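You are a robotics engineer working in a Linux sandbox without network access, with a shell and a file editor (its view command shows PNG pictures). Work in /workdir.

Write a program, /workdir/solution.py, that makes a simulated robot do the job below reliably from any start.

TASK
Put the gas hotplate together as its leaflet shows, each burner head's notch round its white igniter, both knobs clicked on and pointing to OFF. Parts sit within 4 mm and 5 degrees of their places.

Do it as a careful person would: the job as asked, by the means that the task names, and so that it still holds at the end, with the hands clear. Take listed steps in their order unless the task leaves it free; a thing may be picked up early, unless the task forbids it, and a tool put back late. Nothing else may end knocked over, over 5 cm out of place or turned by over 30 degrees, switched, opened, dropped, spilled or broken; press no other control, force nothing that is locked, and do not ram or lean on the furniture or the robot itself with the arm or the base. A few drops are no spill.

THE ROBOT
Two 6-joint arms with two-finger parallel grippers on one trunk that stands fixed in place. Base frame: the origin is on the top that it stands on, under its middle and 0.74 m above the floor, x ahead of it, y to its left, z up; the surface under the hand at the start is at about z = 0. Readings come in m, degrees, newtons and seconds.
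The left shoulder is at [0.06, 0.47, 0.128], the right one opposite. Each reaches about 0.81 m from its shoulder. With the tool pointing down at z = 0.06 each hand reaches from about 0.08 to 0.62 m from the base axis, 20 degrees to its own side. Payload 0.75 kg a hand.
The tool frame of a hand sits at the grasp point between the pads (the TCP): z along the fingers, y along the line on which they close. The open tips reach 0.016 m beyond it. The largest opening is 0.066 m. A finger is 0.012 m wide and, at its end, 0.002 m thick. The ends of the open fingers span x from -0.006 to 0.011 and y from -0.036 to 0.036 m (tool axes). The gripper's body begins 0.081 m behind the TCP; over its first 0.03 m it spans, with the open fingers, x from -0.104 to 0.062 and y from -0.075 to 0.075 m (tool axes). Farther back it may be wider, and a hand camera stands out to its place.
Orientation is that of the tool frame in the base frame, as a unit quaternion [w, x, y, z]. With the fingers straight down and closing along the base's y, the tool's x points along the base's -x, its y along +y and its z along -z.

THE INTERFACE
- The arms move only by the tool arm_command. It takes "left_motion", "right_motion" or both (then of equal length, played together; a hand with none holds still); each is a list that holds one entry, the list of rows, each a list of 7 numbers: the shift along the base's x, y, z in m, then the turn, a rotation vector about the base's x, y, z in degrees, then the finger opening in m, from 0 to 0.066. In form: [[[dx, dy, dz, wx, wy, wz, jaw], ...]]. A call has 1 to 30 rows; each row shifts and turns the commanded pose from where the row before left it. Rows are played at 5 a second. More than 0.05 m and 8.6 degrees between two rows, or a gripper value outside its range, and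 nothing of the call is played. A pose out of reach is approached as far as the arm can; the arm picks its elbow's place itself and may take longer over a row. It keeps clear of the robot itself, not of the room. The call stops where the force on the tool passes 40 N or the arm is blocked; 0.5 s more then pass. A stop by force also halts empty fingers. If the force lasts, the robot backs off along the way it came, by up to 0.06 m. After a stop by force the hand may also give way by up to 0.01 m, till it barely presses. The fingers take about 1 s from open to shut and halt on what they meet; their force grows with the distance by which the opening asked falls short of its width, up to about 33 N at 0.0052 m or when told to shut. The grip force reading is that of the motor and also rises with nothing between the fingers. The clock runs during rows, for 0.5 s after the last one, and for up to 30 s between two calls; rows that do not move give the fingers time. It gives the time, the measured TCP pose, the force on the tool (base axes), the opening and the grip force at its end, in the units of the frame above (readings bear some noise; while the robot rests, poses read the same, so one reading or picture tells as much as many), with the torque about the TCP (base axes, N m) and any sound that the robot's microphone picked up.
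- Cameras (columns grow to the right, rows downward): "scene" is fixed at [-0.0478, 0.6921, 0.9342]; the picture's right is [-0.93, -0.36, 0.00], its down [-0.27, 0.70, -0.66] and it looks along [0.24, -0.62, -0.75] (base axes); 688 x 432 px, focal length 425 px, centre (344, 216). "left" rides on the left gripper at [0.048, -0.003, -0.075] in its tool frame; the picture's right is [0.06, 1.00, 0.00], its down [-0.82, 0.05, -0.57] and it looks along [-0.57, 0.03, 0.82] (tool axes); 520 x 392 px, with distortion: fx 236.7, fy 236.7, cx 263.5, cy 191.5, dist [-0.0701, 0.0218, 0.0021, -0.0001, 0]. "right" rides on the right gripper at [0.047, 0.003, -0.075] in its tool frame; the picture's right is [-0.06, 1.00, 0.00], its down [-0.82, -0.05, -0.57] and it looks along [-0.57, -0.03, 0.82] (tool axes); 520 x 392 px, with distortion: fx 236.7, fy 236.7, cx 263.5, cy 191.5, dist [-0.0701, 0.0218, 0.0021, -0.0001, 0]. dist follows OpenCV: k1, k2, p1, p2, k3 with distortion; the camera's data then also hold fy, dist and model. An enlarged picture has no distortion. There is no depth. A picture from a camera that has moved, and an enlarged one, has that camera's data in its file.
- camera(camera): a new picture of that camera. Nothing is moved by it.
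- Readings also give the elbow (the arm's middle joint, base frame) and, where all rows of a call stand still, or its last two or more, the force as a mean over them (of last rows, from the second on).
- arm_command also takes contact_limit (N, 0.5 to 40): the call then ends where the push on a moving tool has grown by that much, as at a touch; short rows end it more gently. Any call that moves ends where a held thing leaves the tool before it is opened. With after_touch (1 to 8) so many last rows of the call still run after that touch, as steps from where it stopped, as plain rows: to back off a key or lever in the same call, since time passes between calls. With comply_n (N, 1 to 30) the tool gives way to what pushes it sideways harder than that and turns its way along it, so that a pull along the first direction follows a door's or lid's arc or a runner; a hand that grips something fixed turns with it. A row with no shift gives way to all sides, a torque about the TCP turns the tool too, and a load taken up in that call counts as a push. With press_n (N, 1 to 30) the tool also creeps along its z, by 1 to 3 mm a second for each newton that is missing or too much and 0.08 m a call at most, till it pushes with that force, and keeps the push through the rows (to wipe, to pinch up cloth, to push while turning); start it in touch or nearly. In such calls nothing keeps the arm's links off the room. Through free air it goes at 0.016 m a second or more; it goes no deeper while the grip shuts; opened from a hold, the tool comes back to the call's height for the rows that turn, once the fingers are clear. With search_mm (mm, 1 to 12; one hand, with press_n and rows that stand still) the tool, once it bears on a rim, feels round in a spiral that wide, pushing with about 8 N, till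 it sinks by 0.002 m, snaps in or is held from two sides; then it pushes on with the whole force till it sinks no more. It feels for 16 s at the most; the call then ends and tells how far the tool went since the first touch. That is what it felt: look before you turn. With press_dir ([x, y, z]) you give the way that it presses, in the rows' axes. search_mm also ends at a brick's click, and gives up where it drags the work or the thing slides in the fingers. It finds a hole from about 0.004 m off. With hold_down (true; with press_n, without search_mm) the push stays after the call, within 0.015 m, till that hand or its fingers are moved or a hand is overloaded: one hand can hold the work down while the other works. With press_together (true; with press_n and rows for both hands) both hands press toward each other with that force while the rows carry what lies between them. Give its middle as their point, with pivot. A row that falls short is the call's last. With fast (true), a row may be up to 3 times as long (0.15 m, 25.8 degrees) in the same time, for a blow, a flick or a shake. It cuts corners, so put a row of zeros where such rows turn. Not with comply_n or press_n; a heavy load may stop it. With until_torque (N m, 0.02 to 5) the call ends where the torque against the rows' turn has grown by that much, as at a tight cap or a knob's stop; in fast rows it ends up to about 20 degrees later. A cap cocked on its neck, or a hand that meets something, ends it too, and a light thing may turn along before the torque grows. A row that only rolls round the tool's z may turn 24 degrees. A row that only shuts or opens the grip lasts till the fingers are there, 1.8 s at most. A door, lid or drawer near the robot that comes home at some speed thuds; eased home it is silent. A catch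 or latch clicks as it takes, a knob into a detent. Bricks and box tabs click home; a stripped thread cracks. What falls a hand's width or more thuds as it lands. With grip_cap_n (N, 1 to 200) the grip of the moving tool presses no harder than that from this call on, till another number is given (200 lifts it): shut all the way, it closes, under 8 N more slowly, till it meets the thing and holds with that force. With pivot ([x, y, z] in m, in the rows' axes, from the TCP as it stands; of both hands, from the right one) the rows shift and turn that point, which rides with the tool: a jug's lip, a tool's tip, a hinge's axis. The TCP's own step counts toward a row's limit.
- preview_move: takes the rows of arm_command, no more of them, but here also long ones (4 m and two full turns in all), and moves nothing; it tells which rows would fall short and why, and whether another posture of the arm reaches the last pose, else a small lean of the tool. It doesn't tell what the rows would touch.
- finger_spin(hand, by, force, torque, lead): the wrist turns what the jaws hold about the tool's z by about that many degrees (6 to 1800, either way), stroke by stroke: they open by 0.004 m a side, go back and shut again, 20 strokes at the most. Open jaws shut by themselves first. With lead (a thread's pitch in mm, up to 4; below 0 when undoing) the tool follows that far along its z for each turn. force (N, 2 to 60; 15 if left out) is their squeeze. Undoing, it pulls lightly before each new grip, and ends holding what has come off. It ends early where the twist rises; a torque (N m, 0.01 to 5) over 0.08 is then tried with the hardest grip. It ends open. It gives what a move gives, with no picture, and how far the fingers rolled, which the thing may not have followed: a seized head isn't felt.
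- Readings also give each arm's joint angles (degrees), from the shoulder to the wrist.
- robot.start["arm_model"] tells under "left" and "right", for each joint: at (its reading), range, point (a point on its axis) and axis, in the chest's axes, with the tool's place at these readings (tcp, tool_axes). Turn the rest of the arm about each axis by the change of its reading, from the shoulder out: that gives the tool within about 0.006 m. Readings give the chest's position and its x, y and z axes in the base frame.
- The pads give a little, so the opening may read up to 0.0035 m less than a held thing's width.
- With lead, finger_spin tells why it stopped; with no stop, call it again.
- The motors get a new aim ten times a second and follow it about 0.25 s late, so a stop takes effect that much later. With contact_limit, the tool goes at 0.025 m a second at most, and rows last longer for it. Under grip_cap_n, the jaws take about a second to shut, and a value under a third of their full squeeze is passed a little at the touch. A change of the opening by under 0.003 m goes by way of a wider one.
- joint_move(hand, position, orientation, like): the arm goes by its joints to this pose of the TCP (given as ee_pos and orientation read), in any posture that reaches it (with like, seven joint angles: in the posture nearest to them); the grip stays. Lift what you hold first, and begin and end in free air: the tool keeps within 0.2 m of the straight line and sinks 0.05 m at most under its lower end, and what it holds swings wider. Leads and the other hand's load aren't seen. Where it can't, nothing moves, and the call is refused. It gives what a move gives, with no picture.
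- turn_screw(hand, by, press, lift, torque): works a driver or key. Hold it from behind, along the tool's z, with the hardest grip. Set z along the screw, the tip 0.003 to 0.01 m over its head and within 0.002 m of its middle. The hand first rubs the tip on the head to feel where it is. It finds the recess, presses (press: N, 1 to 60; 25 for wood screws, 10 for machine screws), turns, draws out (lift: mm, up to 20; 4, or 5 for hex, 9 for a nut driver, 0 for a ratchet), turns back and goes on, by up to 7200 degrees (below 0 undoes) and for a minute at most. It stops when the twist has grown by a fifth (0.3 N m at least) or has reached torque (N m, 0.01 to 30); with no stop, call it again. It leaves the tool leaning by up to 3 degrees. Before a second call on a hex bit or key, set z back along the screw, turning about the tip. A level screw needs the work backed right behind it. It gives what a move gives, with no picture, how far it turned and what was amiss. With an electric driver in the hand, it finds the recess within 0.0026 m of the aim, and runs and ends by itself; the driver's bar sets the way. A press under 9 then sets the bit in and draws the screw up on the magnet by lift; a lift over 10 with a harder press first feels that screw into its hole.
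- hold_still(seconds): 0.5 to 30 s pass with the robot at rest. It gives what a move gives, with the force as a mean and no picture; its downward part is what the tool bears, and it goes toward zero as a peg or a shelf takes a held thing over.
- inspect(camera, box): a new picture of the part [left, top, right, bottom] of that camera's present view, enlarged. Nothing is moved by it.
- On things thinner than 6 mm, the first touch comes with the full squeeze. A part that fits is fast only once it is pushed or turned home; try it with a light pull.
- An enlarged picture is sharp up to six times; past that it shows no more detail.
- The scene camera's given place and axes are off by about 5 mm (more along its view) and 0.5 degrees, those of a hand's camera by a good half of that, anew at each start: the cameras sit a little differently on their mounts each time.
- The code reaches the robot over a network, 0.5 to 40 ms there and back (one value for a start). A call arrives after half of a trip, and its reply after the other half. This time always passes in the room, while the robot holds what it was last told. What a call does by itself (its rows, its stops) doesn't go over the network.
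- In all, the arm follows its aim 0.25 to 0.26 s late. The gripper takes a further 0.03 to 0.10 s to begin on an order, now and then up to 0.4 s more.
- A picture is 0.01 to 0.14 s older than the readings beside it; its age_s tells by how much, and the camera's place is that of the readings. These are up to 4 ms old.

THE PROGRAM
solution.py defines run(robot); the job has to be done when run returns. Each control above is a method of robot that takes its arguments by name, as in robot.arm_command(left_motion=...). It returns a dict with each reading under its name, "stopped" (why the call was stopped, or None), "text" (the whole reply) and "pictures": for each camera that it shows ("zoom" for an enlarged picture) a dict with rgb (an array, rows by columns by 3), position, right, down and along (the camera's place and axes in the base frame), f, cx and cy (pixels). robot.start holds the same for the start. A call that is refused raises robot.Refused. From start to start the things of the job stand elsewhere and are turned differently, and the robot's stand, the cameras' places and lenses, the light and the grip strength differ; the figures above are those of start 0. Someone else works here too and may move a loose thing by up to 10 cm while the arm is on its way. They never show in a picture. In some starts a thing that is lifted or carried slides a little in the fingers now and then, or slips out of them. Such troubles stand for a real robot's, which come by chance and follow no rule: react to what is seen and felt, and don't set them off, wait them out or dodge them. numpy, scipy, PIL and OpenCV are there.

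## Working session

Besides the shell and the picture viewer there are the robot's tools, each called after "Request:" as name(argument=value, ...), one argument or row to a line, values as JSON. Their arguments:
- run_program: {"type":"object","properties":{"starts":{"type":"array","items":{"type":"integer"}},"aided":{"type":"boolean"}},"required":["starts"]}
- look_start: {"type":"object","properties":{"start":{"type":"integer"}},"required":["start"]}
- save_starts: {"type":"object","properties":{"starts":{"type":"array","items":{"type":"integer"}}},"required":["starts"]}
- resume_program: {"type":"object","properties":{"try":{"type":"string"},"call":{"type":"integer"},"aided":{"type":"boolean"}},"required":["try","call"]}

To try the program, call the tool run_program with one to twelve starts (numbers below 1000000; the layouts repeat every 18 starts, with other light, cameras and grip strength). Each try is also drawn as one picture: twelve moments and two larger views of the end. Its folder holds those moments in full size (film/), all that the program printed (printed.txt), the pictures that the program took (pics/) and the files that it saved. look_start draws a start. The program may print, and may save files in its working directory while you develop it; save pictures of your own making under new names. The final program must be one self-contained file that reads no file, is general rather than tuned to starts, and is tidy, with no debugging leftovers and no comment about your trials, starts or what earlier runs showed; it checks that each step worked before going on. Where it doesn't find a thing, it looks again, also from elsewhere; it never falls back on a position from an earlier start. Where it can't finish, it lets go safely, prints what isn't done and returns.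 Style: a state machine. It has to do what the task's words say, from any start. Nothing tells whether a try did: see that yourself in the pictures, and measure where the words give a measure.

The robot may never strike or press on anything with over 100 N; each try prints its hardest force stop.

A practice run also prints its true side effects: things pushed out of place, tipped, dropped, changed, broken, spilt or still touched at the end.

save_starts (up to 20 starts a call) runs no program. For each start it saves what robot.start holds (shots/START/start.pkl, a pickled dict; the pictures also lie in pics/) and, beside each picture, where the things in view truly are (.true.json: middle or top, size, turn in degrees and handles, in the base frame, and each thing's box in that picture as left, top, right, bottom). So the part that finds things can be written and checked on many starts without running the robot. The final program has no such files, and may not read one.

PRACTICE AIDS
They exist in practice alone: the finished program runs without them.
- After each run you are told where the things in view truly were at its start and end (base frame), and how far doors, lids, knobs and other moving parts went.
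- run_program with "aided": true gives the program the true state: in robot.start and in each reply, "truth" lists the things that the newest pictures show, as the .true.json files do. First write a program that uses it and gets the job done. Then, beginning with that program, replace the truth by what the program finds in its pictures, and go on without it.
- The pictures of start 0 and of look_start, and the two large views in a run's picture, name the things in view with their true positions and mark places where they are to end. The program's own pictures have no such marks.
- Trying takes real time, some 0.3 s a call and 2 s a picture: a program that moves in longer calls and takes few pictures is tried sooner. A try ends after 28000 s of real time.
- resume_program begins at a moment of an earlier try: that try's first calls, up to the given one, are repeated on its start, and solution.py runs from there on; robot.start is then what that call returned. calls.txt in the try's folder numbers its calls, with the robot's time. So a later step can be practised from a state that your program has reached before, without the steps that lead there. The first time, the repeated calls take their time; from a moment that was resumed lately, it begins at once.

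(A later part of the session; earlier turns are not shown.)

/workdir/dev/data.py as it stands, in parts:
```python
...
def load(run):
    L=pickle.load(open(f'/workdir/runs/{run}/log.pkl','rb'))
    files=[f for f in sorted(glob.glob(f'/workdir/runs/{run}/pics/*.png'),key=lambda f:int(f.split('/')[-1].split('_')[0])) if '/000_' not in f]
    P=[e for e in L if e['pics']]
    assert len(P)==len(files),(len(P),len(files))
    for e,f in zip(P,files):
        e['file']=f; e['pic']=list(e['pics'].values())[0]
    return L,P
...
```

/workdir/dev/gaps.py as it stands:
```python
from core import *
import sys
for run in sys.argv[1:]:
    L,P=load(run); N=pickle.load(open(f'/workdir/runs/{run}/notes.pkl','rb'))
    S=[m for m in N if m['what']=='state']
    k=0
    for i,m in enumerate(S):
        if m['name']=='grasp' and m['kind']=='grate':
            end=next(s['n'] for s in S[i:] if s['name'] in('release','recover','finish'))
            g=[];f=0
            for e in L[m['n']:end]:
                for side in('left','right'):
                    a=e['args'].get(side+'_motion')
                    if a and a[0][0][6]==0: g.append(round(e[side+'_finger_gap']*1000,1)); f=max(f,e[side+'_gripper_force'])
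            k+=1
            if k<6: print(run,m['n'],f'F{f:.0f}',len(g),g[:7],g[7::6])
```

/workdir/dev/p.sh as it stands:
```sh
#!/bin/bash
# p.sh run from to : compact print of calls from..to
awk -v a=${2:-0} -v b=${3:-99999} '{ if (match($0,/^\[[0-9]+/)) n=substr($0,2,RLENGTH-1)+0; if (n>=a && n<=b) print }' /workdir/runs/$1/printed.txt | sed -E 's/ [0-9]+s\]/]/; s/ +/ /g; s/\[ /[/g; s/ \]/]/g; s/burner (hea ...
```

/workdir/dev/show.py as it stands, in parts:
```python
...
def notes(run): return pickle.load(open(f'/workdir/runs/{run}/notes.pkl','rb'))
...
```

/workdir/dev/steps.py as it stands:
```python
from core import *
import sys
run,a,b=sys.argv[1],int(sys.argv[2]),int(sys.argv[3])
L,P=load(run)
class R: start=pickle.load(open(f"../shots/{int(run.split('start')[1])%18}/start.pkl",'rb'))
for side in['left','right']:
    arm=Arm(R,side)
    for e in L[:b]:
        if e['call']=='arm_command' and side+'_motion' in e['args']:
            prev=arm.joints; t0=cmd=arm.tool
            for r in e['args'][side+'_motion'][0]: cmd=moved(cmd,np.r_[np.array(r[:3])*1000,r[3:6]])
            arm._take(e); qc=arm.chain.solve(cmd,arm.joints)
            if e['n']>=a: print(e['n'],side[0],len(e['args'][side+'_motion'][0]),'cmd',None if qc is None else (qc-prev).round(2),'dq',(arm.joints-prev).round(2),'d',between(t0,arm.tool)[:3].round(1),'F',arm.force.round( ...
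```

```bash
cd /workdir; W=200 dev/p.sh 015_start7 892 912 | grep -v "meas.*sup 0.[0-5]";  W=200 dev/p.sh 015_start8 759 790 | grep -v "meas.*sup 0.[0-5]"; cd dev; python3 steps.py 015_start7 902 904 | sed -E 's/cmd.*\] d / d /'; python3 steps.py 015_start8 770 773 | sed -E 's/cmd.*\] d / d /'; python3 gaps.py 016_start5 2>&1 | head -2
```

```text
[892] ALIGN
[894] load grate True sup 0.6 0.76 153 at [323.9 130.9 98.6] d [1.7 6. -11.8 11.3 -2.9 0.2] | T [1. 0.8 0.1] yaw -1.4 tilt 12
ALIGN: the grate does not sit right in the hand
[894] RECOVER
[895] SET_ASIDE
[899] rise 0.0/-3 1.3/-6 3.8/-7 6.0/-7 10.8/-7 stray 0.95
[899] CARRY
[901] PUT_DOWN
[902] load grate False sup 0.28 0.43 153 at [354.2 397.1 138.7] d [0. 0. 0. 0. 0. 0.] | T [-6.4 -68.4 34.9] yaw -29.4 tilt 95
[904] REPLY {'stops so far': '1, the hardest at 42 N', 'stopped in row 3 (left hand)': 'the force on the tool passed its limit at 42 N (the readings are from after the stop); the commanded pose is now
PUT_DOWN: stopped in row 3 (left hand): the force on the tool passed its limit at 42 N (the readings are from after the stop); the commanded pose is now the measured one
[904] RECOVER
[905] REPLY {'stops so far': '1, the hardest at 42 N'}
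[906] REPLY {'stops so far': '1, the hardest at 42 N'}
[907] REPLY {'stops so far': '1, the hardest at 42 N'}
[908] REPLY {'stops so far': '1, the hardest at 42 N'}
[908] lower 103.3/-7 103.1/-2 stray 1.61
[909] REPLY {'stops so far': '1, the hardest at 42 N'}
[910] REPLY {'stops so far': '1, the hardest at 42 N'}
[911] REPLY {'stops so far': '1, the hardest at 42 N'}
[912] REPLY {'stops so far': '1, the hardest at 42 N'}
[912] rise 0.0/-2 10.2/-4 20.1/-4 26.0/-3 stray 1.11
[912] SURVEY
[760] load grate True sup 0.88 0.88 1 at [317.9 -49.8 69.7] d [5.9 0.1 1.7 0.2 -4.2 -0.6] | T [-8.7 4.1 -1.4] yaw 0.2 tilt 6
ALIGN: the grate does not sit right in the hand
[760] RECOVER
[761] SET_ASIDE
[766] rise 0.0/2 2.1/-3 3.0/-6 5.6/-5 7.8/-6 11.9/-6 stray 1.36
[766] CARRY
[768] PUT_DOWN
[769] load grate True sup 0.88 0.88 1 at [86. -279.3 117.1] d [0.7 -1.5 -1. -1.6 -2.3 1.1] | T [-8.9 3. 0.1] yaw -0.0 tilt 2
[773] REPLY {'stops so far': '1, the hardest at 40 N', 'stopped in row 2 (right hand)': 'the force on the tool passed its limit at 40 N (the readings are from after the stop); the commanded pose is no
PUT_DOWN: stopped in row 2 (right hand): the force on the tool passed its limit at 40 N (the readings are from after the stop); the commanded pose is now the measured one
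[773] RECOVER
[774] REPLY {'stops so far': '1, the hardest at 40 N'}
[775] REPLY {'stops so far': '1, the hardest at 40 N'}
[776] REPLY {'stops so far': '1, the hardest at 40 N'}
[777] REPLY {'stops so far': '1, the hardest at 40 N'}
[778] REPLY {'stops so far': '1, the hardest at 40 N'}
[779] REPLY {'stops so far': '1, the hardest at 40 N'}
[779] lower 37.6/2 37.3/20 stray 0.21
[780] REPLY {'stops so far': '1, the hardest at 40 N'}
[781] REPLY {'stops so far': '1, the hardest at 40 N'}
[782] REPLY {'stops so far': '1, the hardest at 40 N'}
[783] REPLY {'stops so far': '1, the hardest at 40 N'}
[784] REPLY {'stops so far': '1, the hardest at 40 N'}
[784] rise 0.0/0 5.1/-3 10.9/-4 20.3/-3 25.1/-4 stray 1.08
[784] SURVEY
[785] REPLY {'stops so far': '1, the hardest at 40 N'}
[787] askew grate near [85. -279. 17.] 30 best 0.49 cpu 54
[788] REPLY {'stops so far': '1, the hardest at 40 N'}
903 l 6  d [  3.4  -2.5 -60. ] F [-1.6 -3.5 23.8] 8.3
904 l 4  d [ -2.    0.  -10.1] F [-0.9  0.5 -6.2] 5.1
770 r 7  d [ -1.7  -0.7 -75.8] F [2.4 2.6 3.7] 6.7
771 r 4  d [ -0.9  -1.1 -18.7] F [ 0.5 -0.3 20.3] 6.7
772 r 3  d [ 0.4  0.1 -7.8] F [-0.4 -1.6 25.4] 6.6
773 r 3  d [ 0.1 -0.1 -1.2] F [ 1.9 -0.3  6.2] 6.6
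Traceback (most recent call last):
  File "/workdir/dev/gaps.py", line 9, in <module>
```

```bash
cd /workdir/dev; python3 - <<'E'
import pickle,glob,numpy as np
for f in sorted(glob.glob('/workdir/runs/01[25]_start*/notes.pkl')):
    st=None; F=[]
    for m in pickle.load(open(f,'rb')):
        if m['what']=='state': st=m['name']
        if m['what']=='move' and st in('approach','align','carry','survey'): F.append((m['force'][2],np.hypot(*m['force'][:2]),m['n']))
    F=np.array(F); print(f.split('/')[3],np.sort(F[:,0])[-4:],int(F[F[:,0].argmax(),2]),np.sort(F[:,0])[:2],np.sort(F[:,1])[-2:].round())
E
cd ..; W=200 dev/p.sh 015_start7 810 850 | grep -v "meas.*sup 0.[0-4]"; W=200 dev/p.sh 015_start7 913 1000 | grep -v "REPLY\|rise"; W=200 dev/p.sh 016_start5 85 125 | grep "lower\|rise" | head -2
```

```text
012_start0 [3.12 3.17 3.27 3.31] 656 [-6.99 -6.76] [13. 13.]
012_start11 [2.43 2.43 2.44 2.45] 181 [-3.8  -3.66] [11. 12.]
012_start17 [3.56 4.57 6.67 6.85] 862 [-6.65 -6.49] [13. 14.]
012_start3 [2.45 2.49 2.53 2.53] 315 [-4.15 -4.02] [11. 11.]
012_start5 [2.82 3.02 3.06 3.1 ] 342 [-4.29 -3.83] [12. 13.]
012_start7 [3.31 3.56 3.56 3.62] 337 [-7.19 -6.55] [11. 11.]
015_start0 [3.08 3.13 3.14 3.39] 583 [-7.25 -6.83] [13. 14.]
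015_start11 [2.72 2.81 2.82 2.86] 1044 [-6.53 -6.29] [12. 12.]
015_start12 [2.77 2.82 2.9  2.94] 96 [-6.96 -6.48] [10. 12.]
015_start3 [2.94 2.95 2.97 3.24] 1121 [-7.39 -7.35] [12. 12.]
015_start5 [2.88 2.92 2.94 3.  ] 338 [-7.31 -6.71] [11. 12.]
015_start7 [3.43 3.45 3.69 4.52] 1121 [-7.39 -7.39] [11. 11.]
015_start8 [2.83 2.84 2.92 2.93] 587 [-7.77 -7.63] [10. 10.]
015_start9 [3.22 3.24 3.25 3.32] 962 [-6.9  -6.41] [12. 13.]
[810] REPLY {'stopped in row 29 (right hand)': 'the held thing left the tool; the commanded pose is now the measured one'}
CARRY: stopped in row 29 (right hand): the held thing left the tool; the commanded pose is now the measured one
[810] RECOVER
[816] rise 0.0/2 3.8/-2 6.1/-2 13.2/-3 29.8/-3 stray 1.0
[816] SURVEY
[822] ADD grate [161. 100.3 32.8] tilt 31 | T [1.3 2.7 -0.2] yaw -0.2 tilt 31
[822] askew grate near [145. 107. 119.] 32 best 0.9 cpu 59
[822] CHOOSE
[823] plate moved False sup 0.82 1098 [0.24 -0.69 -0.74 0.14 -0.03 0.02]
[823] APPROACH grate left burner 1 from [161. 100. 33.] to [322. 124. 56.] cost 3.75 lean 8 yaws 3 90
[825] meas grate sup 0.93 307 at [161.9 100.4 32.7] yaw -177.3 tilt 30.8 d [1. 0.1 -0.1 0.2 -0.2 0.1] | T [2.2 2.8 -0.3] yaw -0.3 tilt 31
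[829] meas grate sup 0.81 303 at [162.1 100.3 32.8] yaw -177.3 tilt 30.9 d [0.1 -0.1 0.2 -0. -0.1 -0.1] | T [2.3 2.6 -0.2] yaw -0.3 tilt 31
[834] meas grate sup 0.8 235 at [162.4 100.5 32.2] yaw -177.2 tilt 30.9 d [0.3 0.2 -0.6 -0.1 0. 0.] | T [2.6 2.9 -0.8] yaw -0.2 tilt 31
[834] GRASP
[843] lower 28.7/2 28.7/6 stray 0.1
GRASP: the fingers do not get round the grate
[843] RECOVER
[848] rise 0.0/4 3.6/-4 9.5/-4 16.4/-4 25.4/-4 stray 1.31
[848] SURVEY
[915] meas grate sup 0.66 382 at [335.7 368.5 -6.] yaw 85.1 tilt 1.4 d [3.1 -2.6 -6. -0.4 -1.3 1.1] | T [-4.7 0.6 -6.] yaw 0.1 tilt 180
[915] ADD grate [335.7 368.5 -6.] tilt 1 | T [-4.7 0.6 -6.] yaw 0.1 tilt 180
[915] CHOOSE
[916] plate moved False sup 0.8 1987 [-0.15 0.24 0.28 0.16 -0.1 0.01]
[916] CHECK
[918] bearings True sup 0.84 870 [-0.2 -0.4 -0.16 0.1 -0.16 -0.1]
[919] meas cap sup 0.91 150 at [320.7 125.4 76.1] yaw -45.3 tilt 2.3 d [0.1 0.2 -0.6 0.2 -1.1 -0.] | T [1.4 0.5 -0.4] yaw 0.0 tilt 0
[920] meas head sup 0.95 73 at [321.4 124.4 61.3] yaw -1.4 tilt 0.9 d [0.1 -0. -0.3 0.5 0.6 0.] | T [1.5 0.3 -0.7] yaw -0.4 tilt 0
[921] meas pan sup 0.97 283 at [322.2 125.2 52.8] yaw 44.8 tilt 0.1 d [0.1 0.3 -0.1 0.1 -0.1 0.] | T [1.2 1.2 -0.2] yaw 0.0 tilt 0
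[923] bearings True sup 0.84 1056 [0.01 0.42 -0.22 -0.03 0.1 0.13]
[924] meas cap sup 0.83 151 at [319.9 124.4 77.1] yaw -45.3 tilt 1.0 d [-0.6 -0.8 0.4 1.2 0.3 0.] | T [0.8 -0.7 0.6] yaw 0.0 tilt 0
[925] meas head sup 1.0 71 at [321.5 125.1 60.2] yaw -1.1 tilt 0.8 d [0.3 0.6 -1.3 -0.3 0.7 0.2] | T [1.7 1.1 -1.8] yaw -0.1 tilt 0
[926] meas pan sup 0.95 300 at [322.3 125.2 52.5] yaw 44.8 tilt 0.3 d [0.1 0.3 -0.5 0.3 -0.1 0.] | T [1.2 1.2 -0.5] yaw 0.0 tilt 0
[929] bearings True sup 0.84 900 [-0.22 -0.57 0.49 0.19 -0.17 0.01]
[930] meas cap sup 0.91 149 at [321. 126. 77.5] yaw -45.3 tilt 1.8 d [0.4 0.8 0.8 0.3 -0.6 0.] | T [1.7 1. 1.] yaw 0.0 tilt 0
[931] meas head sup 0.85 99 at [321.3 124.4 61.2] yaw -0.5 tilt 2.7 d [-0. -0.1 -0.3 1.6 -2.1 0.9] | T [0.9 0.1 -0.8] yaw 0.5 tilt 0
[932] meas pan sup 0.96 279 at [322.2 125.2 53.2] yaw 44.8 tilt 0.2 d [0.1 0.4 0.2 0.2 -0.2 0.] | T [1.2 1.2 0.2] yaw 0.0 tilt 0
[935] bearings True sup 0.8 1043 [-0.18 -0.16 -0.4 0.05 -0.01 -0.08]
[936] meas grate sup 0.87 346 at [320.3 -51.1 56.5] yaw 89.7 tilt 0.2 d [0. -0. 0. 0. -0.1 0.1] | T [1.3 1. -0.5] yaw -0.3 tilt 0
[937] meas cap sup 0.93 150 at [320.3 -51.4 76.9] yaw 44.7 tilt 0.9 d [-0.4 -0.4 0.3 0. 0.6 -0.] | T [0.2 -0.4 0.4] yaw 0.0 tilt 0
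[938] meas head sup 1.0 54 at [321. -51.3 60.2] yaw -0.4 tilt 1.0 d [0.4 0.2 -1.3 -0.1 1.2 -0.9] | T [1.2 0.8 -1.8] yaw -1.4 tilt 0
[939] meas pan sup 0.87 236 at [320.9 -52. 52.2] yaw -135.2 tilt 0.4 d [0. 0. -0.8 0.2 -0.2 0.] | T [0.9 1. -0.8] yaw 0.0 tilt 0
[941] bearings True sup 0.79 1199 [0.32 0.82 -0.14 -0.3 -0.01 0.03]
[942] meas grate sup 0.87 334 at [320.2 -50.9 56.4] yaw 89.8 tilt 0.0 d [-0. 0.1 -0. 0.3 -0.1 0.1] | T [1.2 1.1 -0.6] yaw -0.2 tilt 0
[943] meas cap sup 0.84 149 at [320.3 -49.7 76.9] yaw 44.7 tilt 2.1 d [-0.3 1.2 0.2 1.5 0.8 -0.] | T [0.2 1. 0.4] yaw 0.0 tilt 0
[944] meas head sup 1.0 52 at [321. -51.7 61.1] yaw 0.5 tilt 0.2 d [0.4 -0.2 -0.4 -0.1 0.2 -0.] | T [1. 0.4 -0.9] yaw -0.5 tilt 0
[945] meas pan sup 0.93 226 at [320.9 -52.1 52.7] yaw -135.2 tilt 0.1 d [0. -0. -0.3 -0.2 0.2 -0.] | T [0.9 0.9 -0.3] yaw 0.0 tilt 0
[948] bearings True sup 0.79 1174 [-0.1 -1.03 0.11 0.19 0.01 0.02]
[949] meas grate sup 0.87 329 at [320.2 -51.1 56.6] yaw 89.7 tilt 0.3 d [-0.1 -0. 0.2 -0. -0.3 0.1] | T [1.1 1. -0.4] yaw -0.3 tilt 0
[950] meas cap sup 0.9 145 at [321.3 -51.6 77.1] yaw 44.8 tilt 0.5 d [0.7 -0.7 0.4 -0.6 0.9 -0.] | T [1.2 -0.5 0.6] yaw 0.0 tilt 0
[951] meas head sup 0.89 80 at [320.7 -51.3 61.5] yaw 0.4 tilt 0.9 d [0. 0.2 0. -0.5 -0.6 -0.1] | T [0.6 0.8 -0.5] yaw -0.6 tilt 0
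[952] meas pan sup 0.94 234 at [320.7 -51.9 52.6] yaw -135.3 tilt 0.2 d [-0.2 0.1 -0.4 0.1 0.2 0.] | T [0.7 1. -0.4] yaw 0.0 tilt 0
[952] CHOOSE
[953] plate moved False sup 0.81 1809 [-0.08 0.02 0.06 0.15 -0.13 -0.01]
[953] APPROACH grate left burner 1 from [336. 368. -6.] to [322. 124. 56.] cost 3.70 lean 8 yaws 175 90
[957] meas grate sup 0.59 307 at [336.5 368.7 -6.7] yaw 85.6 tilt 0.4 d [0.8 0.3 -0.6 0. 1.3 0.6] | T [-3.5 0.9 -6.7] yaw 0.6 tilt 180
[962] meas grate sup 0.61 275 at [338.4 369.7 -8.8] yaw 85.1 tilt 1.0 d [1.9 0.9 -2.1 1. -0.3 -0.5] | T [-1.7 1.3 -8.8] yaw 0.1 tilt 180
[967] meas grate sup 0.49 181 at [337.7 369.3 -8.2] yaw 85.6 tilt 0.6 d [-0.7 -0.4 0.6 0.4 0.4 0.5] | T [-2.1 1.1 -8.2] yaw 0.6 tilt 180
APPROACH: the grate is not where it was
[967] RECOVER
[973] SURVEY
[976] meas grate sup 0.63 417 at [335.6 368.3 -6.6] yaw 85.2 tilt 1.4 d [2. -1.8 -6.6 -0.1 -1.4 1.2] | T [-4.9 0.3 -6.6] yaw 0.2 tilt 180
[976] ADD grate [335.6 368.3 -6.6] tilt 1 | T [-4.9 0.3 -6.6] yaw 0.2 tilt 180
[976] CHOOSE
[977] plate moved False sup 0.8 1876 [-0.09 0.13 0.16 0.19 -0.1 0.01]
[977] APPROACH grate left burner 1 from [336. 368. -7.] to [322. 124. 56.] cost 3.76 lean 8 yaws 85 90
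[979] meas grate sup 0.54 309 at [338.3 370.5 -13.] yaw 85.0 tilt 2.9 d [2.7 2.2 -6.4 -1.2 -1.2 -0.2] | T [-2.7 3. -13.] yaw -0.0 tilt 180
APPROACH: the grate is not where it was
[979] RECOVER
[985] SURVEY
[988] meas grate sup 0.65 416 at [335.7 368.4 -6.8] yaw 85.1 tilt 1.7 d [2.7 -1.8 -6.8 -1. -1.4 1.1] | T [-4.8 0.8 -6.8] yaw 0.1 tilt 180
[988] ADD grate [335.7 368.4 -6.8] tilt 2 | T [-4.8 0.8 -6.8] yaw 0.1 tilt 180
[988] CHOOSE
[989] plate moved False sup 0.8 1872 [-0.1 0.15 0.19 0.18 -0.1 0.01]
[989] APPROACH grate left burner 1 from [336. 368. -7.] to [322. 124. 56.] cost 3.79 lean 8 yaws 175 90
[992] meas grate sup 0.65 287 at [339.4 366.6 -10.2] yaw 85.1 tilt 2.9 d [3.7 -1.8 -3.4 -1.9 1.6 -0.1] | T [-0.5 -0.3 -10.2] yaw 0.1 tilt 180
[997] meas grate sup 0.67 227 at [338.2 367.2 -9.] yaw 84.7 tilt 1.6 d [-1.2 0.6 1.2 -1.2 1.2 -0.4] | T [-1.4 -0.4 -9.] yaw -0.3 tilt 180
[86] lower 14.6/1 11.2/2 10.4/2 8.0/2 7.1/2 5.8/2 4.0/2 2.0/2 0.3/2 stray 1.73
[92] rise 0.0/7 1.8/-3 2.2/-5 9.0/-3 stray 1.19
```

```bash
cd /workdir; wc -l src/*.py; cat dev/build.sh; ls dev runs
```

```text
   83 src/a_geom.py
   88 src/b_shape.py
  266 src/c_things.py
  195 src/d_view.py
   46 src/e_chain.py
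  283 src/f_arm.py
  161 src/g_find.py
  401 src/h_bench.py
  172 src/i_plan.py
  355 src/j_states.py
 2050 total
#!/bin/bash
# build.sh final | build.sh [extra files]
cd /workdir
if [ "$1" = final ]; then cat src/[a-z]_*.py > solution.py; else cat src/[a-z]_*.py "$@" dev/spy.py $POST > solution.py; fi
python3 -c "import ast;ast.parse(open('solution.py').read())" && wc -l solution.py
dev:
body.py
build.sh
core.py
data.py
ed.py
ev.sh
fing.pkl
gaps.py
grates.py
hp.pkl
lib0.py
mont.py
moved.py
p.sh
plan_test.py
plot.py
remeasure.py
sag.py
show.py
slides.py
spy.py
steps.py
sups.py
t1.py
t10.py
t11.py
t12.py
t2.py
t3.py
t4.py
t5.py
t6.py
t7.py
t8.py
t9.py
x_hold.py
x_probe.py
x_survey.py
yawtest.py

runs:
002_start1
003_start13
004_start13
005_start13
005_start2
006_start13
007_start0
007_start17
007_start2
008_start11
008_start3
009_start11
009_start3
010_start11
010_start3
010_start7
011_start0
011_start11
011_start3
011_start4
011_start7
012_start0
012_start11
012_start17
012_start3
012_start5
012_start7
013_start0
014_start0
015_start0
015_start11
015_start12
015_start3
015_start5
015_start7
015_start8
015_start9
016_start3
016_start5
```

```bash
cd /workdir; cat src/a_geom.py src/b_shape.py src/c_things.py
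```

```text
"""Puts the gas hotplate together: drip pans, burner heads, caps, grates, knobs.

Things are found by fitting edge models to the cameras' pictures. The arms are
calibrated on the hotplate; each part is then measured in the hand, lined up by
sight and lowered by feel. A part that lies on the wrong side is passed on by
way of the worktop between the arms. The state machine is at the end.
"""
from dataclasses import dataclass
from enum import Enum, auto

import cv2
import numpy as np
from scipy.optimize import least_squares
from scipy.spatial.transform import Rotation

inv = np.linalg.inv
norm = np.linalg.norm


# --------------------------------------------------------------------------
# Poses: 4 x 4 matrices, lengths in mm, angles in degrees
# --------------------------------------------------------------------------

def turn(x=0.0, y=0.0, z=0.0):
    """Rotation matrix of a rotation vector."""
    return Rotation.from_rotvec([x, y, z], degrees=True).as_matrix()


def turn_of(rot):
    """Rotation vector of a rotation matrix."""
    return Rotation.from_matrix(rot).as_rotvec(degrees=True)


def pose(at=(0, 0, 0), rot=None):
    out = np.eye(4)
    out[:3, 3] = at
    if rot is not None:
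        out[:3, :3] = rot
    return out


def apply(frame, points):
    return np.asarray(points, float) @ frame[:3, :3].T + frame[:3, 3]


def moved(frame, step):
    """The frame shifted by step[:3] and turned about its origin by step[3:]."""
    return pose(frame[:3, 3] + step[:3], turn(*step[3:]) @ frame[:3, :3])


def between(start, end):
    """The step that moves start to end."""
    return np.r_[end[:3, 3] - start[:3, 3], turn_of(end[:3, :3] @ start[:3, :3].T)]


def raised(frame, height):
    return pose((0, 0, height)) @ frame


def wrap(angle, period=360.0):
    return (angle + period / 2) % period - period / 2


def heading(vector):
    return np.degrees(np.arctan2(vector[1], vector[0]))


def yaw_of(frame):
    return heading(frame[:2, 0])


def tilt_of(frame):
    return np.degrees(np.arccos(np.clip(frame[2, 2], -1, 1)))


def levelled(frame):
    return pose(frame[:3, 3], turn(z=yaw_of(frame)))


def unit(vectors):
    return vectors / (norm(vectors, axis=-1, keepdims=True) + 1e-12)


# --------------------------------------------------------------------------
# Shapes: the edges to look for and the solid that hides some of them
# --------------------------------------------------------------------------

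def line(start, end, count, fillet=0.0):
    """Edge samples, one a row: place, direction and radius of its rounding."""
    start, end = np.array(start, float), np.array(end, float)
    along = (np.arange(count)[:, None] + 0.5) / count
    return np.c_[start + along * (end - start), np.tile(unit(end - start), (count, 1)),
                 np.full(count, fillet)]


def circle(radius, z, count, at=(0, 0), fillet=0.0, gap=0.0):
    """Edge samples of a level circle that leaves out gap degrees either side of x."""
    angle = np.radians(gap + (360 - 2 * gap) * (np.arange(count) + 0.5) / count)
    cos, sin, one = np.cos(angle), np.sin(angle), np.ones(count)
    return np.c_[at[0] + radius * cos, at[1] + radius * sin, z * one,
                 -sin, cos, 0 * one, fillet * one]


def polygon(corners, z, spacing, fillet=0.0):
    corners = np.c_[np.array(corners, float), np.full(len(corners), z)]
    return np.vstack([line(a, b, max(1, int(norm(b - a) / spacing)), fillet)
                      for a, b in zip(corners, np.roll(corners, -1, axis=0))])


def rectangle(x0, x1, y0, y1, z, spacing, fillet=0.0):
    return polygon([(x0, y0), (x1, y0), (x1, y1), (x0, y1)], z, spacing, fillet)


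def column(radius, z0, z1, count, at=(0, 0)):
    """The two flanks of an upright cylinder."""
    return line((*at, z0), (*at, z1), count, radius)


def fourfold(edges):
    turns = [turn(z=90 * k).T for k in range(4)]
    return np.vstack([np.c_[edges[:, :3] @ rot, edges[:, 3:6] @ rot, edges[:, 6]]
                      for rot in turns])


def slab(*spans, fillet=0.0):
    """Signed distance to a rounded box, each span being (coordinate, low, high)."""
    out = [np.maximum(low - value, value - high) + fillet for value, low, high in spans]
    deepest = np.maximum.reduce(out)
    if not fillet:
        return deepest
    return np.sqrt(sum(np.maximum(o, 0) ** 2 for o in out)) + np.minimum(deepest, 0) - fillet


def block(xs, ys, zs):
    return np.array([(x, y, z) for x in xs for y in ys for z in zs], float)


def drum(radius, z0, z1, at=(0, 0)):
    return np.vstack([circle(radius, z, 24, at)[:, :3] for z in (z0, z1)])


def ring(section):
    """Convex pieces of a ring whose section is given as (radius, z) corners."""
    corners = np.array([(radius, 0, z) for radius, z in section], float)
    return [np.vstack([corners @ turn(z=angle + step) for step in (0, 10, 20)])
            for angle in range(0, 360, 20)]


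class Shape:
    """Edges, solid (signed distance of x, y, z) and convex pieces of one kind of thing."""

    RAY = np.r_[0, 0.5, np.arange(1, 12), np.arange(12, 46, 1.5)].astype(np.float32)

    def __init__(self, edges, solid, hulls):
        edges = np.vstack(edges)
        far_side = edges[edges[:, 6] > 0] * [1, 1, 1, 1, 1, 1, -1]
        self.edges = np.vstack([edges, far_side])
        self.solid = solid
        self.hulls = hulls

    def contour(self, eye):
        """Every edge sample, the rounded ones put where they are seen from the eye."""
        points, tangents = self.edges[:, :3], self.edges[:, 3:6]
        return points + self.edges[:, 6:] * unit(np.cross(tangents, eye - points)), tangents

    def shows(self, points, eye):
        start = points.T.astype(np.float32)[:, :, None]
        way = unit(eye - points).T.astype(np.float32)[:, :, None]
        return self.solid(*(start + way * self.RAY)).min(axis=1) > -0.15


# --------------------------------------------------------------------------
# The things. A part's frame is in the middle of its underside, with x toward
# its notch or pointer. The hotplate's is on its top between the burners, with
# x toward the igniters and OFF.
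# --------------------------------------------------------------------------

PLATE_HEIGHT = 64.0
BURNER_Y = 88.0
STEM_X = -108.0
IGNITER_X = 25.0
FOOT_SPAN = 63.0
FINGERTIP = np.array([3.3, 0.0, 16.0])
TOOL_DOWN = np.diag([-1.0, 1.0, -1.0])


def plate_shape():
    def solid(x, y, z):
        y = np.abs(y)
        well, stem = np.hypot(x, y - BURNER_Y), np.hypot(x - STEM_X, y - BURNER_Y)
        body = slab((x, -141, 81), (y, -181, 181), (z, -PLATE_HEIGHT, 0))
        return np.minimum.reduce([
            np.maximum(body, -slab((well, -50, 46.2), (z, -13.2, 50))),
            slab((well, -14, 14), (z, -30, -2.3)),
            slab((well, -9, 8.6), (z, -30, 11), fillet=2),
            slab((np.hypot(x - IGNITER_X, y - BURNER_Y), -2, 2), (z, -30, 14)),
            slab((stem, -9, 8.7), (z, -9, 2.1)),
            slab((stem, -3, 2.8), (z, -9, 13), fillet=1)])

    lettering = np.vstack([
        rectangle(-4.6, 5.0, 24.8, 26.6, 0, 2), rectangle(-4.6, 5.0, 28.6, 30.4, 0, 2),
        rectangle(-4.6, 5.0, 35.0, 36.8, 0, 2), rectangle(-3.7, 4.1, -25.9, -24.5, 0, 2),
        rectangle(-3.7, -2.4, -30.0, -24.5, 0, 2), circle(4.0, 0, 12, (0.15, -35.05)),
        circle(2.7, 0, 8, (0.15, -35.05)), circle(3.65, 0, 12, (25.7, 6.4)),
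        circle(2.5, 0, 8, (25.7, 6.4)), rectangle(22.1, 29.4, 0.3, 1.6, 0, 2),
        rectangle(22.1, 29.4, -6.1, -4.8, 0, 2), rectangle(28.2, 29.4, -3.6, 1.6, 0, 2),
        rectangle(28.2, 29.4, -10.0, -4.8, 0, 2)])
    edges = [rectangle(-141.2, 81.1, -181.2, 181.2, 0, 5)]
    for y in (BURNER_Y, -BURNER_Y):
        well, stem, igniter = (0, y), (STEM_X, y), (IGNITER_X, y)
        edges += [circle(4.15, 0, 16, (a, y + b))
                  for a in (FOOT_SPAN, -FOOT_SPAN) for b in (FOOT_SPAN, -FOOT_SPAN)]
        edges += [circle(46.2, 0, 40, well), circle(14.05, -2.3, 28, well),
                  column(14.05, -13, -2.3, 4, well), column(8.65, -2.3, 9, 4, well),
                  circle(6.65, 8.8, 20, well, fillet=2), circle(5.75, 11.3, 14, well),
                  column(2.2, -13, 13, 10, igniter), circle(8.7, 2.1, 28, stem),
                  column(2.8, 2.1, 12, 6, stem), circle(1.8, 12, 12, stem, fillet=1),
                  lettering + [*stem, 0, 0, 0, 0, 0]]
    return Shape(edges, solid, [block((-141, 81), (-181, 181), (-PLATE_HEIGHT, 0))])


def leaflet_shape():
    """The leaning board; its frame is on the table in the middle of its front edge."""
    depth, half, height = 149.5, 210.0, 265.0
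    slope = np.hypot(depth, height)

    def solid(x, y, z):
        return np.maximum(slab((x, 0, 193), (y, -half, half), (z, -height, height)),
                          (z * depth - x * height) / slope)

    corners = np.array([(0, -half, 3), (0, half, 3), (depth, half, height), (depth, -half, height)])
    edges = [line(a, b, 40) for a, b in zip(corners, np.roll(corners, -1, axis=0))]
    return Shape(edges, solid, [np.vstack([corners, block((193,), (-half, half), (0,))])])


def pan_shape():
    def solid(x, y, z):
        r = np.hypot(x, y)
        return np.minimum.reduce([
            slab((r, 55.4, 58), (z, 11, 20)), slab((r, 43.4, 58), (z, 11, 13)),
            slab((r - 0.4 * z, 38.2, 40.6), (z, 0, 13)), slab((r, 31.9, 40.6), (z, 0, 2))])

    edges = [circle(58, 20, 90), circle(55.4, 20, 90), circle(58, 11, 60), circle(43.4, 13, 60),
             circle(39, 2, 40), circle(31.9, 2, 60)]
    return Shape(edges, solid, ring([(32, 0), (32, 2), (41, 0), (58, 11), (58, 20), (55, 20)]))


def notch_edges(z):
    cos, sin = np.cos(np.radians(9.3)), np.sin(np.radians(9.3))
    return np.vstack([line((20 * cos, 20 * s, z), (30 * cos, 30 * s, z), 14) for s in (sin, -sin)])


def head_shape():
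    def solid(x, y, z):
        r = np.hypot(x, y)
        notch = np.minimum(x * np.tan(np.radians(9.3)) - np.abs(y), r - 19.6)
        return np.minimum.reduce([
            np.maximum(slab((r, 9.55, 30), (z, 0, 8.8)), notch),
            slab((r, 15.5, 19.6), (z, 0, 20)), slab((r, 9.55, 19.6), (z, 0, 13))])

    edges = [circle(30, 8.8, 80, gap=10), circle(30, 0, 30, gap=10), circle(19.6, 20, 60),
             circle(15.5, 20, 60), circle(9.55, 13, 40), circle(9.55, 1, 40),
             notch_edges(8.8), notch_edges(0)]
    return Shape(edges, solid, [drum(30, 0, 9), drum(20, 9, 20)])


def cap_shape():
    def solid(x, y, z):
        r = np.hypot(x, y)
        return np.minimum.reduce([
            slab((r, -22, 22), (z, 5, 13.5), fillet=1.2), slab((r, -22, 22), (z, 5, 10)),
            slab((r, -14, 14), (z, 0, 15))])

    edges = [circle(20.8, 12.3, 110, fillet=1.2), circle(22, 5, 90), column(22, 5, 12, 3)]
    return Shape(edges, solid, [drum(22, 5, 14), drum(14, 0, 15)])


def grate_shape():
    def solid(x, y, z):
        out, aside = np.maximum(np.abs(x), np.abs(y)), np.minimum(np.abs(x), np.abs(y))
        foot = np.hypot(out - FOOT_SPAN, aside - FOOT_SPAN)
        prong = np.maximum(slab((out, 27, 65), (aside, -3, 2.9), (z, 0, 42)), 42.7 - 0.21 * out - z)
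        return np.minimum.reduce([
            slab((out, 59.8, 66.3), (z, 20, 30)), prong,
            slab((foot, -7, 6.5), (z, 8, 22)), slab((foot, -3, 3), (z, 0, 20))])

    foot = (FOOT_SPAN, FOOT_SPAN)
    side = [line((x, -55, z), (x, 55, z), 22) for x in (59.8, 66.3) for z in (20, 30)]
    side += [line((27, y, 42), (58, y, 42), 10) for y in (2.9, -2.9)]
    side += [line((27, y, 37), (58, y, 30.5), 8) for y in (2.9, -2.9)]
    side += [line((27, -2.5, z), (27, 2.5, z), 3) for z in (37, 42)]
    side += [column(6.5, 8, 20, 4, foot), circle(6.5, 8, 16, foot), column(3, 0, 8, 3, foot)]
    hulls = [block((59, 67), (-67, 67), (20, 30)), block((27, 66), (-3, 3), (30, 42)),
             drum(6.5, 0, 24, foot)]
    return Shape([fourfold(np.vstack(side))], solid,
                 [hull @ turn(z=90 * k) for hull in hulls for k in range(4)])


def pointer_edges():
    return polygon([(16.3, 0), (0.9, 3.55), (0.9, -3.55)], 27.6, 1.0)


def knob_shape():
    def solid(x, y, z):
        return np.minimum(slab((np.hypot(x, y), -19, 19), (z, 0, 12.7)),
                          slab((x, -17.9, 17.9), (y, -5.33, 5.33), (z, 5, 26.7), fillet=2))

    edges = [circle(19, 0, 80), circle(19, 12.7, 80), column(19, 0, 12.7, 6),
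             rectangle(-15.9, 15.9, -3.33, 3.33, 24.7, 1.7, fillet=2), pointer_edges()]
    edges += [column(2, 13.5, 24.5, 5, (x, y)) for x in (15.9, -15.9) for y in (3.33, -3.33)]
    return Shape(edges, solid, [drum(19, 0, 12.7), block((-18, 18), (-5.3, 5.3), (12, 27))])


def finger_shape(gap):
    """The fingers as their own camera sees them, in the tool's frame."""
    edges, hulls = [], []
    for side in (1, -1):
        def place(points):
            return (np.array(points, float) + (0, gap / 2, 0)) * (1, side, 1)

        outline = place([(-12.4, 2.9, -14), (-1.6, -0.15, 15.75), (8.2, -0.05, 16),
                         (8.2, 1.5, 16), (13.9, 15.5, -14)])
        edges += [line(a, b, n) for a, b, n in zip(outline, outline[1:], (24, 12, 2, 24))]
        hulls += [np.vstack([outline, place([(-28, 6, -55), (-28, 34, -55), (21.7, 34.6, -55),
                                             (21.7, 6, -55)])]),
                  place(block((0, 21), (8, 35), (-33, -75)))]
    return Shape(edges, lambda x, y, z: np.ones_like(x), hulls)


def hand_points(gap):
    """Points on the outside of the fingers, the gripper's body and the camera."""
    sections = np.array([(-55, -28, 22, 6, 40), (-32, -20, 22, 5, 38), (-14, -13, 14, 3, 16),
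                         (1, -7, 11, 1, 9), (16, -2, 8, 0, 2)])
    points = []
    for z in (16, 11, 6, 0, -7, -14, -23, -32, -43, -55):
        x0, x1, y0, y1 = (np.interp(z, sections[:, 0], values) for values in sections.T[1:])
        across = gap / 2 + np.array([y0, (y0 + y1) / 2, y1])
        points.append(block((x0, (x0 + x1) / 2, x1), np.r_[across, -across], (z,)))
    points.append(block(np.linspace(-104, 62, 6), np.linspace(-75, 75, 6), (-81, -120)))
    points.append(block((40, 70), (-25, 0, 25), (-62,)))
    return np.vstack(points)


def stand_solid(x, y, z):
    """The robot's own mast and the feet of its arms, in the base frame."""
    mast, foot = np.hypot(x, y), np.hypot(x - 60, np.abs(y) - 470)
    return np.minimum.reduce([
        slab((mast, -49, 49), (z, -50, 48), fillet=1), slab((mast, -37, 37), (z, 0, 115), fillet=5),
        np.hypot(x + 0.35 * np.maximum(z - 100, 0), y) - 22,
        slab((foot, -100, 100), (z, -50, 22)), slab((foot, -68, 68), (z, -50, 170))])


def foot_clearance(tool, gap):
    """How far the fingers' bounding boxes, which the robot keeps off its arms' feet, stay clear."""
    across = gap / 2 + np.array([0, 20, 40])
    x, y, z = apply(tool, block((-28, 22), np.r_[across, -across], (16, -20, -55))).T
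    foot = np.hypot(x - 60, np.abs(y) - 470)
    return min(slab((foot, -99, 99), (z, -50, 24)).min(), slab((foot, -88, 88), (z, -50, 100)).min())


def joined(shape, others):
    """One shape made of a shape and others, these given as (shape, pose in its frame)."""
    def solid(x, y, z):
        distance = shape.solid(x, y, z)
        for other, frame in others:
            rows = inv(frame)[:3].astype(np.float32)
            distance = np.minimum(distance, other.solid(*[a * x + b * y + c * z + d
                                                          for a, b, c, d in rows]))
        return distance

    edges = [shape.edges] + [
        np.c_[apply(frame, other.edges[:, :3]), other.edges[:, 3:6] @ frame[:3, :3].T,
              other.edges[:, 6]] for other, frame in others]
    return Shape([e[e[:, 6] >= 0] for e in edges], solid, shape.hulls)


@dataclass(eq=False)
class Hold:
    """A way to hold a part: the fingertips' place on it and the hand's heading."""
    at: tuple
    yaw: float
    width: float
    opening: float
    step: int            # it repeats at every so many degrees round the part
    lean: float = 0.0
    cost: float = 0.0

    def tool(self, angle, lean):
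        """The tool in the part's frame, taken round the part and leant about its closing line."""
        rot = turn(z=self.yaw) @ turn(y=self.lean + lean) @ TOOL_DOWN
        at = np.array(self.at) + (0, 0, 4 * abs(np.sin(np.radians(lean))))
        return pose(rot=turn(z=angle)) @ pose(at - rot @ FINGERTIP, rot)


@dataclass(eq=False)
class Kind:
    name: str
    shape: Shape
    plan: list             # level edges that stand out from afar
    radius: float
    height: float
    period: float          # turn after which it looks the same; 0 if it is round
    seat: tuple            # x and z of its place on the hotplate
    entry: float           # z at which it first meets what it goes on
    guided: float          # z from which that guides it
    play: float            # how far off it may be on going in
    holds: list
    marks: object = None   # edges that tell which way it points


PLATE = plate_shape()
PLATE_PLAN = [rectangle(-141, 81, -181, 181, 0, 6), circle(46, 0, 70, (0, BURNER_Y)),
              circle(46, 0, 70, (0, -BURNER_Y))]
LEAFLET = leaflet_shape()
PAN = Kind("drip pan", pan_shape(), [circle(58, 19, 90), circle(43.4, 12, 50), circle(32, 2, 50)],
           radius=58, height=20, period=0, seat=(0, -11), entry=15, guided=-7, play=1.2,
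           holds=[Hold((0, 56.7, 14.3), yaw, 2.5, 16, step=15) for yaw in (0, 180)])
HEAD = Kind("burner head", head_shape(),
            [circle(30, 8, 80), circle(19.5, 19, 30), circle(15.5, 19, 30), circle(9.5, 12, 24)],
            radius=30, height=20, period=360, seat=(0, -2.3), entry=15, guided=7.5, play=0.6,
            holds=[Hold((0, 0, 10.8), 180, 39, 54, step=15)], marks=notch_edges(8.8))
CAP = Kind("burner cap", cap_shape(), [circle(22.2, 11, 80)],
           radius=22, height=15, period=0, seat=(0, 12.8), entry=18, guided=16.5, play=0.6,
           holds=[Hold((0, 0, 4), 0, 44, 60, step=15)])
GRATE = Kind("grate", grate_shape(),
             [fourfold(line((x, -56, 26), (x, 56, 26), 30)) for x in (59, 67)]
             + [fourfold(line((28, y, 39), (56, y, 39), 10)) for y in (3, -3)],
             radius=96, height=42, period=90, seat=(0, -7.5), entry=0, guided=-1.5, play=0.6,
             holds=[Hold((x, 63, 19.3), yaw, 6.5, 20, step=90, lean=8)
                    for x, yaw in ((10.8, 0), (-10.8, 180))])
KNOB = Kind("knob", knob_shape(), [circle(19.3, 8, 60)],
            radius=19, height=27, period=360, seat=(STEM_X, 1.5), entry=13, guided=11, play=0.5,
            holds=[Hold((0, 0, 14.2), 0, 10.5, 26, step=180),
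                   Hold((0, 0, 3.5), 0, 38, 50, step=15, cost=3)], marks=pointer_edges())
LEAFLET_ORDER = (PAN, HEAD, CAP, GRATE, KNOB)
```

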